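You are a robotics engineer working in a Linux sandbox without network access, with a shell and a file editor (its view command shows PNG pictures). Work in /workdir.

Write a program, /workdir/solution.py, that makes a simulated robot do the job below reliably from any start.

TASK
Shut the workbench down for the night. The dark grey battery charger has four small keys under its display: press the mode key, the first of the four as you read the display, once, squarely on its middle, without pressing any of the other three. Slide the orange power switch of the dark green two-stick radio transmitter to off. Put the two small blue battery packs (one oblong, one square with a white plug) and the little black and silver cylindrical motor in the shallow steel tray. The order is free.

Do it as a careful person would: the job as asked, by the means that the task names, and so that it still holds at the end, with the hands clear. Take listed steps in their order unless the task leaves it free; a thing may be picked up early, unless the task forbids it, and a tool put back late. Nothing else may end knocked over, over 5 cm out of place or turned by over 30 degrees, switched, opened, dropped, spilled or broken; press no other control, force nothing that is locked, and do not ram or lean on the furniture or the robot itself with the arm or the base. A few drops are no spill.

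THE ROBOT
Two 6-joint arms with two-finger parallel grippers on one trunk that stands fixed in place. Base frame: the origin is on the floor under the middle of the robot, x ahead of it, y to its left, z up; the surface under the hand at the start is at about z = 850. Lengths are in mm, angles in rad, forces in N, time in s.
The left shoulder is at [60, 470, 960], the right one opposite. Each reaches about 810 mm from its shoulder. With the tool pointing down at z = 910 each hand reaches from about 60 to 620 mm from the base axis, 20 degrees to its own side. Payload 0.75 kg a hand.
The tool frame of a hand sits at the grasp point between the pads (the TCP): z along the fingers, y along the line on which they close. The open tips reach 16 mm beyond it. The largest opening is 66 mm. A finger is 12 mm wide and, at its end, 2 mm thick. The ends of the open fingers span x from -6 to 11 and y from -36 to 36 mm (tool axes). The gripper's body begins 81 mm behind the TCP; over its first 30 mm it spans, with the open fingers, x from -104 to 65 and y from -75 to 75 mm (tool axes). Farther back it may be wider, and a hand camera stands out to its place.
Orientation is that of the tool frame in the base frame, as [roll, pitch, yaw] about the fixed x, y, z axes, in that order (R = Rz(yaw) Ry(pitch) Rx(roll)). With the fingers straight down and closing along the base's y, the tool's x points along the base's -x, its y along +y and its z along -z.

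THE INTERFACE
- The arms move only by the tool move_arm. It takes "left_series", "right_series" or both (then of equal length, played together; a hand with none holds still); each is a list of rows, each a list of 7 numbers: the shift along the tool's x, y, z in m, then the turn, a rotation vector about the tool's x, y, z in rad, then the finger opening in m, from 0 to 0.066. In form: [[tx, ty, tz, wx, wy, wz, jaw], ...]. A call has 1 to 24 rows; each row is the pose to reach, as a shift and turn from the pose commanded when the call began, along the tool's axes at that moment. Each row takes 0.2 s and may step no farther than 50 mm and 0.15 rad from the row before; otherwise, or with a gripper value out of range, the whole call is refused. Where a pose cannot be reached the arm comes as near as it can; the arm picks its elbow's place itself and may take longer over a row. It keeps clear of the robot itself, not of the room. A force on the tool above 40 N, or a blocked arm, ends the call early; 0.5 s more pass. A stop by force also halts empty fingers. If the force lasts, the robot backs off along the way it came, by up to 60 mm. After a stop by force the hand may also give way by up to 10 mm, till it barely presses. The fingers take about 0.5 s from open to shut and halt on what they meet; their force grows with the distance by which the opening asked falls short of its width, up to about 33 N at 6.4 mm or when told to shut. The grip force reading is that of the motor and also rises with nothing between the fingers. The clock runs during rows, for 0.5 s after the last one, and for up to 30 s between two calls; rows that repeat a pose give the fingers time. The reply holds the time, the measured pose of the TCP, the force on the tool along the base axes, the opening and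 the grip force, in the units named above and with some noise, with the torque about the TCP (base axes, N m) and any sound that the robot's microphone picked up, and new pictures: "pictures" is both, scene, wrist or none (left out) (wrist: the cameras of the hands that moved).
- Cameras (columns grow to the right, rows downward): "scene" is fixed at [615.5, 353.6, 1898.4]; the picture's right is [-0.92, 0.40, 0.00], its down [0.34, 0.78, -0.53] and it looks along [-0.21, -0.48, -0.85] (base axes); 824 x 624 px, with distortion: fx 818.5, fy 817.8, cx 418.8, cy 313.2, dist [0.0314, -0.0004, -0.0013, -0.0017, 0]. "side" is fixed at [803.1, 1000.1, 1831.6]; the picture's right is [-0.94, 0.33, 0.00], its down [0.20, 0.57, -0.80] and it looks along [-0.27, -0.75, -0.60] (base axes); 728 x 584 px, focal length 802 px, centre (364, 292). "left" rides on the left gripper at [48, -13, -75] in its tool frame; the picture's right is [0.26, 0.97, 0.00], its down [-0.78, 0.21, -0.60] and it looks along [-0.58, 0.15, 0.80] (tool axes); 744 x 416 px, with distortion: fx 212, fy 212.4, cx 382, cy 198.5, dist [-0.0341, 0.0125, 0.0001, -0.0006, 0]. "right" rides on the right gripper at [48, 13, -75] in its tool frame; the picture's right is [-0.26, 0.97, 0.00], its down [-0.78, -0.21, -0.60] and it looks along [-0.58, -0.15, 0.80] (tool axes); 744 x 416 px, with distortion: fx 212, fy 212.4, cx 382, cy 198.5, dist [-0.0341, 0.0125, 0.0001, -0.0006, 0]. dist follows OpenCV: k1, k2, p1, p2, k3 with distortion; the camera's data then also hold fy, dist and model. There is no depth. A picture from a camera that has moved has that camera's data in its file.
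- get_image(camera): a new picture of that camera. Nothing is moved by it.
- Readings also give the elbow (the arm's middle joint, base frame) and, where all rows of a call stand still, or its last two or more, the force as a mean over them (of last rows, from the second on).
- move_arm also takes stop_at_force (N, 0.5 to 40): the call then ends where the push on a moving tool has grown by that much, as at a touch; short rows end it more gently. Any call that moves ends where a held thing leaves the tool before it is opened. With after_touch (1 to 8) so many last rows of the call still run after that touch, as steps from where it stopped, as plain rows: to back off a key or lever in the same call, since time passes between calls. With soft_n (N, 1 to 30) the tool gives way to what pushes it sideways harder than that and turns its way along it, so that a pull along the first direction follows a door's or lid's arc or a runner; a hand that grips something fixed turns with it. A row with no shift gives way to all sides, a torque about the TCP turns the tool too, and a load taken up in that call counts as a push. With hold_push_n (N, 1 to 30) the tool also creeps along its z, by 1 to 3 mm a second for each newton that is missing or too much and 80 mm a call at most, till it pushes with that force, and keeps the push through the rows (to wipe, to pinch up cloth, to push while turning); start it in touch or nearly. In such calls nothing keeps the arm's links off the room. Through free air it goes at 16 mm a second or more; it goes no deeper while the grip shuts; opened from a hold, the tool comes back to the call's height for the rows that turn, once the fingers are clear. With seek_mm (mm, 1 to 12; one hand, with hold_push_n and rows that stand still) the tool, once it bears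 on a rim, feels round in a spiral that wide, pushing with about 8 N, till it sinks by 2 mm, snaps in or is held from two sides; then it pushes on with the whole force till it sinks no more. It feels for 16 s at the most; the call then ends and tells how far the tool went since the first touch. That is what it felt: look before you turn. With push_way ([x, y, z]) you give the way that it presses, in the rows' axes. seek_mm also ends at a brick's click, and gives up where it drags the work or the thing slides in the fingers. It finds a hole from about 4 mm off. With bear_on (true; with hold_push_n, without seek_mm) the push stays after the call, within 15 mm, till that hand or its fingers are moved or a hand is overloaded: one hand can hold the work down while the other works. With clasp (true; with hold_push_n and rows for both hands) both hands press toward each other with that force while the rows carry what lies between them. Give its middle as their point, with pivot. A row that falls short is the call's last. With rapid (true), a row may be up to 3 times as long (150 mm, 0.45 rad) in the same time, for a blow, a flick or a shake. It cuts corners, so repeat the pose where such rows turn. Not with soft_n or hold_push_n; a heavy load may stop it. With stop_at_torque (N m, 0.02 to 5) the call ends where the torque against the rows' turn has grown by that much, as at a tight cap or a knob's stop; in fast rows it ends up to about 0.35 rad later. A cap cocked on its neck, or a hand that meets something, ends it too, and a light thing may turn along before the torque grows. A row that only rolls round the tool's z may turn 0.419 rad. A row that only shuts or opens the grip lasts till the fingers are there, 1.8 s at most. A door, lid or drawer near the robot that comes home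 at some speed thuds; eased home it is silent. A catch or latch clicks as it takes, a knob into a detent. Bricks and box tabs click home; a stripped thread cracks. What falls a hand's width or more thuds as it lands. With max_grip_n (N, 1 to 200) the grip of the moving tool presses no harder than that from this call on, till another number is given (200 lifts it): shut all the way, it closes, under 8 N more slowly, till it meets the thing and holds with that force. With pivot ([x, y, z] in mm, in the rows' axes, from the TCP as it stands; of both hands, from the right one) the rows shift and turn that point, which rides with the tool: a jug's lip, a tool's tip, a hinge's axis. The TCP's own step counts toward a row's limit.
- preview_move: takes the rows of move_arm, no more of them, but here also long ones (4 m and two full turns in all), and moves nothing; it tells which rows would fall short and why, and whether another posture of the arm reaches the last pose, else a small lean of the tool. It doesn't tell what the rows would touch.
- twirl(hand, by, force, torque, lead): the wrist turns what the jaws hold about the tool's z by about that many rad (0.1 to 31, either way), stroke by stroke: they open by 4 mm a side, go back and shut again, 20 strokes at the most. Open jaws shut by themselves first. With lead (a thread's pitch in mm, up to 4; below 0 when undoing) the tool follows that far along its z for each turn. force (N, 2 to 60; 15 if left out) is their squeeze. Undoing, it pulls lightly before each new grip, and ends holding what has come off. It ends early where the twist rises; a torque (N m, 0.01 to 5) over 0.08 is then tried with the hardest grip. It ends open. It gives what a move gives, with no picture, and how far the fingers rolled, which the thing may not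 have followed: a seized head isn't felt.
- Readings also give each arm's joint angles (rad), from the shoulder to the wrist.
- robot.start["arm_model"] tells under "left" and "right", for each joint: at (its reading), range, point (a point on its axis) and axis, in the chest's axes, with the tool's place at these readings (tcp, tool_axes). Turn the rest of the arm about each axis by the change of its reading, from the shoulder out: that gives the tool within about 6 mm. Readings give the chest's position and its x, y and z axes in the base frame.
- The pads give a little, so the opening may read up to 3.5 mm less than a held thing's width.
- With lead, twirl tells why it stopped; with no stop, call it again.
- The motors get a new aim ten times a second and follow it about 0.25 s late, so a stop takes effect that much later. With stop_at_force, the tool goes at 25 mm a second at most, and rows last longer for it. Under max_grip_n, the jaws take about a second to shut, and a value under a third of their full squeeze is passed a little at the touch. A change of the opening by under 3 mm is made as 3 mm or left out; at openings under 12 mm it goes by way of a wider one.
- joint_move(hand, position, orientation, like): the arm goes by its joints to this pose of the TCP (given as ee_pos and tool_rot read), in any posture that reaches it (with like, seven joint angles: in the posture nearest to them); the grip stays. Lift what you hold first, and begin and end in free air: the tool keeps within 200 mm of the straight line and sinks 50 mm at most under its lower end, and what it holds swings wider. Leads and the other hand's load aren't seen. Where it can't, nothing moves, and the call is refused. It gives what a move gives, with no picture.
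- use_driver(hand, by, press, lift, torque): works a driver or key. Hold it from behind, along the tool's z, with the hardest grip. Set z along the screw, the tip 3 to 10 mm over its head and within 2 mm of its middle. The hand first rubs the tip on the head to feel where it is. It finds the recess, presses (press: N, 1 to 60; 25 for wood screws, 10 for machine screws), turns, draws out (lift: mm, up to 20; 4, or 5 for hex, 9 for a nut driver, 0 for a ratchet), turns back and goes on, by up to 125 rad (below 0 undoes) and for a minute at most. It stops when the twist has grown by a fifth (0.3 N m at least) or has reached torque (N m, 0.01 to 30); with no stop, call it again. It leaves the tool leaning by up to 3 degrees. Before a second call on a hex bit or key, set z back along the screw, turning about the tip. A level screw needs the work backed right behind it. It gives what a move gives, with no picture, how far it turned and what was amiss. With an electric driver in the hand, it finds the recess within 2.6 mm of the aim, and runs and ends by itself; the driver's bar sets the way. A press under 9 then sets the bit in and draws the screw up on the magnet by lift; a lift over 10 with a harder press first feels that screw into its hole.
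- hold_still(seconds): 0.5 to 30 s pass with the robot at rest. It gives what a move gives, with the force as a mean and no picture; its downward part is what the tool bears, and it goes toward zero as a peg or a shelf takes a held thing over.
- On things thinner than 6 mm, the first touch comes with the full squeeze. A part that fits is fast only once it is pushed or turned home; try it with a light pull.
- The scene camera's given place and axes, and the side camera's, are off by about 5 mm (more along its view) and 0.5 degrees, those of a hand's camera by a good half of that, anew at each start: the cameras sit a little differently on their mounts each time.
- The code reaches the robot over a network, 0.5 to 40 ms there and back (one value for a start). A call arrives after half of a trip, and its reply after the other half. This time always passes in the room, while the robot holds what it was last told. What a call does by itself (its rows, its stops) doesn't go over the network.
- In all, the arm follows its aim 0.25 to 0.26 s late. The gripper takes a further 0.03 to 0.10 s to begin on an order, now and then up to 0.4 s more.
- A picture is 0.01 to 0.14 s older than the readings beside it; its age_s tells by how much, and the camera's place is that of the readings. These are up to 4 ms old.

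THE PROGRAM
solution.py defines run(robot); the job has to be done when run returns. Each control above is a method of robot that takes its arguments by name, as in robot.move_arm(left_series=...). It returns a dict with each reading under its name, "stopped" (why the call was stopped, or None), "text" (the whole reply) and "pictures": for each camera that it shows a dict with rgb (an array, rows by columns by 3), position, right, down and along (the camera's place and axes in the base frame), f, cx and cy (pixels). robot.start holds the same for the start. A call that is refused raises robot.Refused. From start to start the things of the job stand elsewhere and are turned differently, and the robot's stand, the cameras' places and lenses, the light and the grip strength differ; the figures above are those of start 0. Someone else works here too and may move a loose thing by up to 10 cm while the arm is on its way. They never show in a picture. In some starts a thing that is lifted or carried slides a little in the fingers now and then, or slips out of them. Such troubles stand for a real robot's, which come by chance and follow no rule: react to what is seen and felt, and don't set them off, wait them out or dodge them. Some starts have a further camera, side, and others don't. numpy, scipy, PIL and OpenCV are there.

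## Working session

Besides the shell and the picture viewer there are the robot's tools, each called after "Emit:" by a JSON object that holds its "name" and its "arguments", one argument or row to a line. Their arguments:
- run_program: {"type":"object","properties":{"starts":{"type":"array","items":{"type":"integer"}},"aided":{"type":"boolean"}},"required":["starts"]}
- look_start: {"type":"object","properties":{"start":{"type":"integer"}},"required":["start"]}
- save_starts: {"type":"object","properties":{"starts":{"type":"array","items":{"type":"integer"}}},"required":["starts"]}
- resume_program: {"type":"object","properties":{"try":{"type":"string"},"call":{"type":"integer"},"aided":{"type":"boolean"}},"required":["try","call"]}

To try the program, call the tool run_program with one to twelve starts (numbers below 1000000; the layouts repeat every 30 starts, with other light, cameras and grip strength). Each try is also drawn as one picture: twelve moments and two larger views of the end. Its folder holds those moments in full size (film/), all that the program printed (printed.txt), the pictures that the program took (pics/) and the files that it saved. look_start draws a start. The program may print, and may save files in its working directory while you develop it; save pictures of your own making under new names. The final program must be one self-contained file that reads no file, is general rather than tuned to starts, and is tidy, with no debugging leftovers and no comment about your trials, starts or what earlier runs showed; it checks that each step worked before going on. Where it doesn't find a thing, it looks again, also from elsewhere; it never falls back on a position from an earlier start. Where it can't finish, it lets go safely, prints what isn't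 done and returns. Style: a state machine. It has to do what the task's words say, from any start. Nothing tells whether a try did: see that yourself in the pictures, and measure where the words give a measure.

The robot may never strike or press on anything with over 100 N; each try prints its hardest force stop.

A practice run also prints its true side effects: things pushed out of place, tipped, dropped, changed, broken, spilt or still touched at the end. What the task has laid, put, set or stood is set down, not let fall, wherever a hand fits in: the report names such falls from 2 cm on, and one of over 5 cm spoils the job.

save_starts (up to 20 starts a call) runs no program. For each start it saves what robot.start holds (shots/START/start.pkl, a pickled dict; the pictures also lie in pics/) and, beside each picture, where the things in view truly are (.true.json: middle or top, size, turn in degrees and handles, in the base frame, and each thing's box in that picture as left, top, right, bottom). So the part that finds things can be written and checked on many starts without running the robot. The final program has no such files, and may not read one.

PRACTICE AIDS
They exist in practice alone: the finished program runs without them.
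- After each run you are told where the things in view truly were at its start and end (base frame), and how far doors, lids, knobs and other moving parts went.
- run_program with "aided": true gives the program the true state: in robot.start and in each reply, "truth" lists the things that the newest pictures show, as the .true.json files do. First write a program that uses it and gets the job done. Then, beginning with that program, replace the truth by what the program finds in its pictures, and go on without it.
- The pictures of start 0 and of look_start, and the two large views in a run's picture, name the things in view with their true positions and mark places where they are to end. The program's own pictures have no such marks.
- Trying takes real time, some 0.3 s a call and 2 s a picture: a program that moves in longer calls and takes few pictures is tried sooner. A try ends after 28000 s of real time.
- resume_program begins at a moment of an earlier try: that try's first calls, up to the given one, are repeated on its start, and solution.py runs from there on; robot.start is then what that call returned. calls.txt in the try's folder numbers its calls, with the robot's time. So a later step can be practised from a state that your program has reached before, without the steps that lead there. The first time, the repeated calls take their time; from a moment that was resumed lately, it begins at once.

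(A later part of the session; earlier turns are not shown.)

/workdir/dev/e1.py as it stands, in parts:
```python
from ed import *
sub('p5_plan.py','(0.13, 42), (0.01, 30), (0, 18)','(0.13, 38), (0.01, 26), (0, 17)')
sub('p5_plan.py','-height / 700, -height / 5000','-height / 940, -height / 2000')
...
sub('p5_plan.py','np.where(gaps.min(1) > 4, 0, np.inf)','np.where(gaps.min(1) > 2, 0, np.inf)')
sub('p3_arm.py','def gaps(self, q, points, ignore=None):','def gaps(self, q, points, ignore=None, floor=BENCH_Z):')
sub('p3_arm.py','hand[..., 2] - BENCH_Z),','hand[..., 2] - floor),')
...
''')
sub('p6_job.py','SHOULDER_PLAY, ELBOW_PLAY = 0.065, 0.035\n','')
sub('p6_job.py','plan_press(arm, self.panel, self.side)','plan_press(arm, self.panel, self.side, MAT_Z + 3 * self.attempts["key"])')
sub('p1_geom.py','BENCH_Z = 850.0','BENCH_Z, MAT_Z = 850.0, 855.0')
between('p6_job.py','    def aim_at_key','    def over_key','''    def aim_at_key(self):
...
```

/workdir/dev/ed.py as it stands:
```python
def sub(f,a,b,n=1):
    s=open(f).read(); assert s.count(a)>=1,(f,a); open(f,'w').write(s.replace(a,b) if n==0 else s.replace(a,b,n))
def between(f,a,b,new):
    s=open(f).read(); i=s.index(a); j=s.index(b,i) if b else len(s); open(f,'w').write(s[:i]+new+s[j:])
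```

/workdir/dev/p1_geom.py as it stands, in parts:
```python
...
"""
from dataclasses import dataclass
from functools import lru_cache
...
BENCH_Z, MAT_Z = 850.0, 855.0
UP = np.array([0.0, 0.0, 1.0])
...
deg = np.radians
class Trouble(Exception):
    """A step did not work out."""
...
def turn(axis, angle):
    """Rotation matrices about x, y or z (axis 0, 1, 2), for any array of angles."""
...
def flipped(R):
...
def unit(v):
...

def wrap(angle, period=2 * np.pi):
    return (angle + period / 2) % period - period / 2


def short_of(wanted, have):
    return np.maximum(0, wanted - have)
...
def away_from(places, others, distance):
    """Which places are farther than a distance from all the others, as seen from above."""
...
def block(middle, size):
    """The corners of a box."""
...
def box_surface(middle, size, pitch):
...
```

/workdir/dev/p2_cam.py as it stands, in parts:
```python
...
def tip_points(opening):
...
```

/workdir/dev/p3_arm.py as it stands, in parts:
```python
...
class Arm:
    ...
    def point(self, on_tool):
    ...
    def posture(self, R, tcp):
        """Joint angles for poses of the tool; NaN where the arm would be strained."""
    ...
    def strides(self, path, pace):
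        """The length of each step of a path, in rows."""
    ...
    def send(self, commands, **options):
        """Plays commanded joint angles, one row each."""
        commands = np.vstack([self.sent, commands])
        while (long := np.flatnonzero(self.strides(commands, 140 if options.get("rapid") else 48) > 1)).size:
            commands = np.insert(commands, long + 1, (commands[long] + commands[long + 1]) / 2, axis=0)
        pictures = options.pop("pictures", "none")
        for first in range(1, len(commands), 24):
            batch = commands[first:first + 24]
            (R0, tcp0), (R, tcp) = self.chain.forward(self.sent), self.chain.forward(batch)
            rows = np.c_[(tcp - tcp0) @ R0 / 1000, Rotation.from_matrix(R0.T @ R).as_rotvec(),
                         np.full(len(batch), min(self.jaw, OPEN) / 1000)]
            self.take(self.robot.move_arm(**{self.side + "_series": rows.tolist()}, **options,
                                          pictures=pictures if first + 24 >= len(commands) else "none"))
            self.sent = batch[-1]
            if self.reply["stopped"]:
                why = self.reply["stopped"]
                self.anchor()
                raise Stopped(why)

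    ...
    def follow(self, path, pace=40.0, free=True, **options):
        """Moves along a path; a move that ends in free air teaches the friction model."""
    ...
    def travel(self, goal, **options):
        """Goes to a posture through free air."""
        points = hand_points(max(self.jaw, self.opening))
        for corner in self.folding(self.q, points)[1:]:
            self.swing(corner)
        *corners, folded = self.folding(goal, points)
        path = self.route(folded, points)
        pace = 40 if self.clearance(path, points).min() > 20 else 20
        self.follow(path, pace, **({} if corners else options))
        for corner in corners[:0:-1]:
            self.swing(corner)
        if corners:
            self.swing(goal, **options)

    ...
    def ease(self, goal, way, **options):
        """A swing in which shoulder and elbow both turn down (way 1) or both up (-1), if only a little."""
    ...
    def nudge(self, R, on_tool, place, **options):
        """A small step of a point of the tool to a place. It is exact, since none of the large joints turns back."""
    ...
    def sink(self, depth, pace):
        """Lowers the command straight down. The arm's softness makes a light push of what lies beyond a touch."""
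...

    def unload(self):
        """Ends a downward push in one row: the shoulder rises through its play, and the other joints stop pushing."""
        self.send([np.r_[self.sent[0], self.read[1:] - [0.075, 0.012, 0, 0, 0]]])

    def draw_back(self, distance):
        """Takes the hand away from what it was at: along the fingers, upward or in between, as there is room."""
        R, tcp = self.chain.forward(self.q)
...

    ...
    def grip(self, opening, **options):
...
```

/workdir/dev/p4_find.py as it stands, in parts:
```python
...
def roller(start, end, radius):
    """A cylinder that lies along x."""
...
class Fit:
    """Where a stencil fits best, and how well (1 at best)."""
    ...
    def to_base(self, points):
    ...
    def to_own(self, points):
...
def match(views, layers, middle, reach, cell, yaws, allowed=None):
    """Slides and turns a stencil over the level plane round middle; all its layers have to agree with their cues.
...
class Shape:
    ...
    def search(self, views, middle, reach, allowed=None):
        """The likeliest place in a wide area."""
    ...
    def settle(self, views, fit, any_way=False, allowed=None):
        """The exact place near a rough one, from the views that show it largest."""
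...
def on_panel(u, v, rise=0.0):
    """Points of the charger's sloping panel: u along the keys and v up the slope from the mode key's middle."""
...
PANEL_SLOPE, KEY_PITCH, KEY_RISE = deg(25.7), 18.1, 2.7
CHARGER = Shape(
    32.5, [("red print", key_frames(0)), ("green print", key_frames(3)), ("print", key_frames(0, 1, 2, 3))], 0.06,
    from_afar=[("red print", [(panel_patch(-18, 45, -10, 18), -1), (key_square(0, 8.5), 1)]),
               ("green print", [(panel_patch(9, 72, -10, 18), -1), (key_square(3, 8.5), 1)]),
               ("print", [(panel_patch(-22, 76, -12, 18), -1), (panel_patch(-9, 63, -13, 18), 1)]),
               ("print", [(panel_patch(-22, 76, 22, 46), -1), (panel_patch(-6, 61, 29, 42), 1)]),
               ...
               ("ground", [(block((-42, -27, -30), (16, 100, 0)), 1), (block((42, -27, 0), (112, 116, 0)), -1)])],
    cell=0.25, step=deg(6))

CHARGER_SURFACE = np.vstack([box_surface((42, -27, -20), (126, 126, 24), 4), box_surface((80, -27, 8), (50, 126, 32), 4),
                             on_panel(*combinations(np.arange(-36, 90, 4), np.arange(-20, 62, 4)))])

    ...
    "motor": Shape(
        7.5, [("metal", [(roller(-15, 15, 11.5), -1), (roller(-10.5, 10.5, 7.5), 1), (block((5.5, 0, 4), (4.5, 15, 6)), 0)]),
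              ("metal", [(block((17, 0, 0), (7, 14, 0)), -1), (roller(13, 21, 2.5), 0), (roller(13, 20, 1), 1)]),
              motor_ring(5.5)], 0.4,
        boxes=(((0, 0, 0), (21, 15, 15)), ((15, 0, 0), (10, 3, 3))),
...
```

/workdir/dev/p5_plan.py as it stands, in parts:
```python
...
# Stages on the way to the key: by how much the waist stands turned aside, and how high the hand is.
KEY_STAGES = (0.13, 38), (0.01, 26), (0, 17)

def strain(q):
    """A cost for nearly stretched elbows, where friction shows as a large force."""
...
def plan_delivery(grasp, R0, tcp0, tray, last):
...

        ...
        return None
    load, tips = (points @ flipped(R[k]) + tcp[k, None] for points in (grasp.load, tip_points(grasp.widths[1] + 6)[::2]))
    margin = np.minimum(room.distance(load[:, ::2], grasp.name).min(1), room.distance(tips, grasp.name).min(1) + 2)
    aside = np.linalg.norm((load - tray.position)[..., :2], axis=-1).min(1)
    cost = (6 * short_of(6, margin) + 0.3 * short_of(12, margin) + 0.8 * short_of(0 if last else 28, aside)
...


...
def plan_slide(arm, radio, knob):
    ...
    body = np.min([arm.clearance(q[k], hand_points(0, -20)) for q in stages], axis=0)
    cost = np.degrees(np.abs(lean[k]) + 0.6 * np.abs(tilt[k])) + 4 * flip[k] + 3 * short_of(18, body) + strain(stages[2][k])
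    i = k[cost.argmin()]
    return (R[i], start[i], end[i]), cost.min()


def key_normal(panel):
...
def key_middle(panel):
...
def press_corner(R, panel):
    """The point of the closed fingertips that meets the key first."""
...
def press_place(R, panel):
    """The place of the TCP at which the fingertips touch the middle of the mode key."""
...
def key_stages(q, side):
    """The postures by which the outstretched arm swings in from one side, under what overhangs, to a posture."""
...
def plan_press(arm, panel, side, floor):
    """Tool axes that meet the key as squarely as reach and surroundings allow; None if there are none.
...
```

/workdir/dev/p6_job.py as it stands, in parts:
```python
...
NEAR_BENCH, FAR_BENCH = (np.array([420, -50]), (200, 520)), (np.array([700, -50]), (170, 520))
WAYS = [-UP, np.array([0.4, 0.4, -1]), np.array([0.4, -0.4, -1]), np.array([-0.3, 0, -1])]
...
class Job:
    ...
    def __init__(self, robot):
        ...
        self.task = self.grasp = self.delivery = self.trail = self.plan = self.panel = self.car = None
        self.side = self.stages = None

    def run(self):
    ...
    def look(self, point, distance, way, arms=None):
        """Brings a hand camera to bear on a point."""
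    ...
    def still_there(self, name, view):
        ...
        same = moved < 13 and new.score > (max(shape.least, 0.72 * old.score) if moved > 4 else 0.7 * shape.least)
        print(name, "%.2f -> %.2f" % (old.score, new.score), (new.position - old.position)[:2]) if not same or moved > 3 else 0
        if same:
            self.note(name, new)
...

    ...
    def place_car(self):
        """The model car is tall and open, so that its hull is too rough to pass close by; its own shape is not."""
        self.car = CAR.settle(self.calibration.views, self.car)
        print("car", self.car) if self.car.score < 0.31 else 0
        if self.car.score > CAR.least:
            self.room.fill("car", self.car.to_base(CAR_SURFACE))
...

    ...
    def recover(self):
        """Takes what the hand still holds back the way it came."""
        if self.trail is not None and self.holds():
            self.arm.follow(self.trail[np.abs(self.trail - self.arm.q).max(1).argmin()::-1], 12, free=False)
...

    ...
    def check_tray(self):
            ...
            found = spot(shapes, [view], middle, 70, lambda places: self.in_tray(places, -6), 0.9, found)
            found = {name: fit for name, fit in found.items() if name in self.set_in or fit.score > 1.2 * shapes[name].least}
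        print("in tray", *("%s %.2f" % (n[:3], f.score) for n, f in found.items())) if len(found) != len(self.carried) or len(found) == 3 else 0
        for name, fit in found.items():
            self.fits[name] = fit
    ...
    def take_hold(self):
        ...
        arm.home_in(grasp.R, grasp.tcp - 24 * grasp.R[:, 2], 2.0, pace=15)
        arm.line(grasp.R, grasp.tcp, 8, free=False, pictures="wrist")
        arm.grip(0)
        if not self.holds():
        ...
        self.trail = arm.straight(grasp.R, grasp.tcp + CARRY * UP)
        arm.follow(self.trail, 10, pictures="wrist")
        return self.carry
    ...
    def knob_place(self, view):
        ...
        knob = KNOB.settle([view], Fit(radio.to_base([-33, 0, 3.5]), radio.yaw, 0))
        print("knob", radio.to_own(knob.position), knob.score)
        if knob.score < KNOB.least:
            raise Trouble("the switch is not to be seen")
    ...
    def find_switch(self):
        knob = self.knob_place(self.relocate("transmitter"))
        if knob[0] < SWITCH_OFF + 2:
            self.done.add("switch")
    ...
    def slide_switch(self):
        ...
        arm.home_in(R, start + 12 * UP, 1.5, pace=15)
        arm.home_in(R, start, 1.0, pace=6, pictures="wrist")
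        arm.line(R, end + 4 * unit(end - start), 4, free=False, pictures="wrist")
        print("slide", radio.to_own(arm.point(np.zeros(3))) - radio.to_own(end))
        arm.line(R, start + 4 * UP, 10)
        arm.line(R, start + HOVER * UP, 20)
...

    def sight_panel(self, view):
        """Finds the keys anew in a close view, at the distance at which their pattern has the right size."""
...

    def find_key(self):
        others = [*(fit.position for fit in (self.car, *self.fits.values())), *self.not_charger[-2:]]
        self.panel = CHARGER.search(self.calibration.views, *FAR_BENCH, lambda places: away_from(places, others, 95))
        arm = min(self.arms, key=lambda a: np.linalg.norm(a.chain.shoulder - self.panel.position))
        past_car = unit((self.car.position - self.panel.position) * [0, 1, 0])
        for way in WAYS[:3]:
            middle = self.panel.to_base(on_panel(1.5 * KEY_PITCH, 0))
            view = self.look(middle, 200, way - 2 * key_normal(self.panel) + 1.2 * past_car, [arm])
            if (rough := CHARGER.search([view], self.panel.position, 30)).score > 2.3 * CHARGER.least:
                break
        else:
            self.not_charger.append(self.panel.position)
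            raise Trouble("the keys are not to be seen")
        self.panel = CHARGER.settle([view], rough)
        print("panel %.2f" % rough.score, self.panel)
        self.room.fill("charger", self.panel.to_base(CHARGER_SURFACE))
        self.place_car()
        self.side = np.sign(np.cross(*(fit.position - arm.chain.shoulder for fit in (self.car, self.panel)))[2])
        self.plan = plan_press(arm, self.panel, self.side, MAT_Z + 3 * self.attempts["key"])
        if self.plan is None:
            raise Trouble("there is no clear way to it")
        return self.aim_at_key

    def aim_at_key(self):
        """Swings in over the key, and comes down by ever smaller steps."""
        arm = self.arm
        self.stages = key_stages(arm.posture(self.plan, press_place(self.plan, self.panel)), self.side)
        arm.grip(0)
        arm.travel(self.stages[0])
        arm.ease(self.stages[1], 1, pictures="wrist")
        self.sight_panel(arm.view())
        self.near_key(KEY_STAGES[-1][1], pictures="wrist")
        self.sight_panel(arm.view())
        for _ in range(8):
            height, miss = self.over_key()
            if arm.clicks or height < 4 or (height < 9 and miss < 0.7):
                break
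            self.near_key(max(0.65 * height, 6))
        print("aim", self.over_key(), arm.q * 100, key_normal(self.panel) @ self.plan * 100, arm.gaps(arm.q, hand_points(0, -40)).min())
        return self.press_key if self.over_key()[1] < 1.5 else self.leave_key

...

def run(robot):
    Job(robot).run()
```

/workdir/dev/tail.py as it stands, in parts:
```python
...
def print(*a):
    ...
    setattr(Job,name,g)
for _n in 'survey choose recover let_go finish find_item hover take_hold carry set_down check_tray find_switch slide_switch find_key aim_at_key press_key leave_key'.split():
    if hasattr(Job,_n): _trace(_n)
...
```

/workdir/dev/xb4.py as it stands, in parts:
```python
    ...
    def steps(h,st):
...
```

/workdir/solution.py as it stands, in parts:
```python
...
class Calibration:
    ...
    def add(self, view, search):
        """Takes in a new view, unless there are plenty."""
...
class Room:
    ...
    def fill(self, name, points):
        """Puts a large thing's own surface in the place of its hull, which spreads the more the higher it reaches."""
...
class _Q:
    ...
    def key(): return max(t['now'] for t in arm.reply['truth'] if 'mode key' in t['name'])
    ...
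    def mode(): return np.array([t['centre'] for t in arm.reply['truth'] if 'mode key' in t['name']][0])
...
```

```bash
cd /workdir/dev; mkdir -p old/v57; cp p[1-6]_*.py tail.py old/v57/; python - <<'E'
from ed import *
# arm
between('p3_arm.py','    def unload(self):','    def draw_back','''    def unload(self):
        """Ends a downward push at once: a jerk frees the shoulder from its friction and lifts the hand by 25 mm."""
        self.send([np.r_[self.sent[0], self.read[1:] - [jerk, 0.02, 0, 0, 0]] for jerk in (0.11, 0.07)], rapid=True)

''')
sub('p3_arm.py','''        """Goes to a posture through free air."""
''','''        """Goes to a posture through free air."""
        if np.isnan(goal).any():
            raise Trouble("a pose is out of reach")
''')
sub('p3_arm.py','''        while (long := np.flatnonzero(self.strides(commands, 140 if options.get("rapid") else 48) > 1)).size:''','''        pace = 140 if options.get("rapid") else 48
        while (long := np.flatnonzero(self.strides(commands, pace) > 1)).size:''')
sub('p1_geom.py','''def wrap(angle, period=2 * np.pi):
    return (angle + period / 2) % period - period / 2


''','')
sub('p1_geom.py','from dataclasses import','from contextlib import suppress\nfrom dataclasses import')
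sub('p5_plan.py','(0.01, 26), (0, 17)','(0.01, 26), (0, 19)')
f='p6_job.py'
sub(f,'''        print(name, "%.2f -> %.2f" % (old.score, new.score), (new.position - old.position)[:2]) if not same or moved > 3 else 0
''','')
sub(f,'''        print("car", self.car) if self.car.score < 0.31 else 0
''','')
between(f,'            found = {name: fit for name, fit in found.items() if name in self.set_in','        for name, fit in found.items():','''            found = {name: fit for name, fit in found.items()
                     if name in self.set_in or fit.score > 1.2 * shapes[name].least}
''')
sub(f,'''        print("knob", radio.to_own(knob.position), knob.score)
''','')
sub(f,'SWITCH_OFF + 2:','SWITCH_OFF + 1.2:')
sub(f,'''        print("slide", radio.to_own(arm.point(np.zeros(3))) - radio.to_own(end))
''','')
sub(f,'''        self.side = self.stages = None
''','''        self.way_out, self.floor = None, MAT_Z + 3
''')
sub(f,'''        """Takes what the hand still holds back the way it came."""
''','''        """Takes the hand, and what it still holds, back the way it came."""
        if self.way_out is not None:
            return self.leave_key
''')
between(f,'    def sight_panel(self','\n\ndef run(robot)','''    def find_key(self):
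        others = [*(fit.position for fit in (self.car, *self.fits.values())), *self.not_charger[-2:]]
        self.panel = CHARGER.search(self.calibration.views, *FAR_BENCH, lambda places: away_from(places, others, 95))
        arm = min(self.arms, key=lambda a: np.linalg.norm(a.chain.shoulder - self.panel.position))
        for way in WAYS:
            past_car = unit((self.car.position - self.panel.position) * [0, 1, 0])
            middle = self.panel.to_base(on_panel(1.5 * KEY_PITCH, 0))
            view = self.look(middle, 200, way - 2 * key_normal(self.panel) + 1.2 * past_car, [arm])
            if (near := CHARGER.search([view], self.panel.position, 30)).score > CHARGER_PLAIN:
                self.panel = CHARGER.settle([view], near)
                return self.plan_key
            if (farther := CHARGER.search([view], self.panel.position, 130)).score > CHARGER_PLAIN:
                self.panel = farther
        self.not_charger.append(self.panel.position)
        raise Trouble("the keys are not to be seen")

    def plan_key(self):
        self.room.fill("charger", self.panel.to_base(CHARGER_SURFACE))
        self.place_car()
        self.plan = plan_press(self.arm, self.panel, self.open_side(), self.floor)
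        if self.plan is None:
            raise Trouble("there is no clear way to it")
        return self.aim_at_key

    def open_side(self):
        """The way (1 or -1) in which the waist turns the hand from the key away from the car."""
        return np.sign(np.cross(*(fit.position - self.arm.chain.shoulder for fit in (self.car, self.panel)))[2])

    def sight_panel(self, views):
        """Finds the keys anew in close views, at the distance at which their pattern has the right size."""
        rough = CHARGER.settle(views, self.panel)
        ray = unit(rough.position - views[-1].position)
        fits = [match(views, CHARGER.layers, rough.position + farther * ray, 1.5, CHARGER.cell,
                      rough.yaw + deg(np.arange(-1, 1.1, 0.5))) for farther in range(-8, 9, 2)]
        best = max(fits, key=lambda fit: fit.score)
        if best.score < CHARGER.least:
            raise Trouble("the keys are not to be seen from close by")
        weights = [max(fit.score - 0.8 * best.score, 0) for fit in fits]
        self.panel = Fit(np.average([fit.position for fit in fits], 0, weights), best.yaw, best.score)

    def over_key(self):
        """Where the fingertips are from the middle of the key."""
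        return self.arm.point(press_corner(self.plan, self.panel)) - key_middle(self.panel)

    def near_key(self, offset, **options):
        self.arm.nudge(self.plan, press_corner(self.plan, self.panel), key_middle(self.panel) + offset, **options)

    def aim_at_key(self):
        """Swings in over the key, looks, and brings the fingertips right above its middle by small steps."""
        arm = self.arm
        stages = key_stages(arm.posture(self.plan, press_place(self.plan, self.panel)), self.open_side())
        arm.grip(0)
        arm.travel(stages[0])
        self.way_out = stages[0]
        arm.ease(stages[1], 1, pictures="wrist")
        first = arm.view()
        self.sight_panel([first])
        self.near_key(min(KEY_STAGES[-1][1], self.over_key()[2] - 2) * UP, pictures="wrist")
        self.sight_panel([first, arm.view()])
        for _ in range(5):
            offset = self.over_key()
            if offset[2] < 9 or np.hypot(*offset[:2]) < 1.0:
                break
            self.near_key(offset * [0.25, 0.25, 1] - 2 * UP)
        return self.press_key if np.hypot(*self.over_key()[:2]) < 1.7 else self.leave_key

    def press_key(self):
        """One even stroke well beyond the key; it goes deeper only as long as no click is heard."""
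        for stroke in (self.over_key()[2] + 14, 8, 8):
            if not self.arm.clicks:
                self.arm.sink(stroke, 5)
        if not self.arm.clicks:
            self.floor += 3  # the gripper's body may have met the mat first
        return self.leave_key

    def leave_key(self):
        arm, way_out, self.way_out = self.arm, self.way_out, None
        for _ in range(3):
            if self.over_key()[2] < 12:
                with suppress(Stopped):
                    arm.unload()
        arm.ease(way_out, -1)
        if not arm.clicks:
            raise Trouble("it has not clicked")
        if arm.clicks > 1:
            print("The mode key clicked more than once: check the charger's mode.")
        self.done.add("key")
        return self.check_tray
''')
sub('p4_find.py','''CHARGER_SURFACE = np.vstack([box_surface((42, -27, -20), (126, 126, 24), 4), box_surface((80, -27, 8), (50, 126, 32), 4),
''','''CHARGER_PLAIN = 0.14  # the score from afar at which there is no doubt
CHARGER_SURFACE = np.vstack([box_surface((42, -27, -20), (126, 126, 24), 4),
                             box_surface((80, -27, 8), (50, 126, 32), 4),
''')
sub('p4_find.py','''    cell=0.25, step=deg(6))

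CHARGER_PLAIN''','''    cell=0.25, step=deg(6))
CHARGER_PLAIN''')
# debug prints live in the tail
sub('tail.py','find_key aim_at_key','find_key plan_key aim_at_key')
sub('tail.py','def run(robot):','''def _after(name,say):
    f=getattr(Job,name)
    def g(s,*a,**k):
        r=f(s,*a,**k); x=say(s,r,*a)
        if x: print(*x)
        return r
    g.__name__=name; setattr(Job,name,g)
_own=lambda s:s.over_key()@turn(2,s.panel.yaw)@turn(1,-PANEL_SLOPE)
_after('knob_place',lambda s,r,v:('knob',r[:2]))
_after('sight_panel',lambda s,r,v:len(v)>1 and ('panel',s.panel))
_after('aim_at_key',lambda s,r:('aim',s.over_key(),(s.arm.q*100).round().astype(int)))
_after('press_key',lambda s,r:('press',_own(s)))
_after('still_there',lambda s,r,n,v:not r and ('moved',n))
_after('check_tray',lambda s,r:len(s.carried)==3 and ('in tray',*('%s %.2f'%(n[:3],s.fits[n].score) for n in s.carried&s.done)))
def run(robot):''')
E
./mk; grep -n 'print' p[1-6]_*.py | grep -v '"red print\|"green print\|"print"\|printed'; awk 'length>120{print FILENAME": "FNR": "length}' p[1-6]_*.py; python -m pyflakes ../solution.py 2>&1 | head
```

```text
p6_job.py:37:                print(f"{self.task}: {trouble}")
p6_job.py:40:        print("Not done: " + ", ".join(left) if left else "The workbench is shut down.")
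p6_job.py:411:            print("The mode key clicked more than once: check the charger's mode.")
p4_find.py: 211: 125
p5_plan.py: 100: 121
p5_plan.py: 163: 124
python3.13: No module named pyflakes
```

```bash
cd /workdir/dev; python - <<'E'
from ed import *
sub('p4_find.py','''        7.5, [("metal", [(roller(-15, 15, 11.5), -1), (roller(-10.5, 10.5, 7.5), 1), (block((5.5, 0, 4), (4.5, 15, 6)), 0)]),
''','''        7.5, [("metal", [(roller(-15, 15, 11.5), -1), (roller(-10.5, 10.5, 7.5), 1),
                         (block((5.5, 0, 4), (4.5, 15, 6)), 0)]),
''')
sub('p5_plan.py','''    load, tips = (points @ flipped(R[k]) + tcp[k, None] for points in (grasp.load, tip_points(grasp.widths[1] + 6)[::2]))
''','''    load, tips = (points @ flipped(R[k]) + tcp[k, None]
                  for points in (grasp.load, tip_points(grasp.widths[1] + 6)[::2]))
''')
sub('p5_plan.py','''    cost = np.degrees(np.abs(lean[k]) + 0.6 * np.abs(tilt[k])) + 4 * flip[k] + 3 * short_of(18, body) + strain(stages[2][k])
''','''    cost = (np.degrees(np.abs(lean[k]) + 0.6 * np.abs(tilt[k])) + 4 * flip[k] + 3 * short_of(18, body)
            + strain(stages[2][k]))
''')
sub('p6_job.py','8, free=False, pictures="wrist")\n        arm.grip(0)','8, free=False)\n        arm.grip(0)')
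sub('p6_job.py','arm.follow(self.trail, 10, pictures="wrist")','arm.follow(self.trail, 10)')
sub('p6_job.py','1.0, pace=6, pictures="wrist")','1.0, pace=6)')
sub('p6_job.py','4, free=False, pictures="wrist")','4, free=False)')
E
./mk
```

```text
(no output)
```

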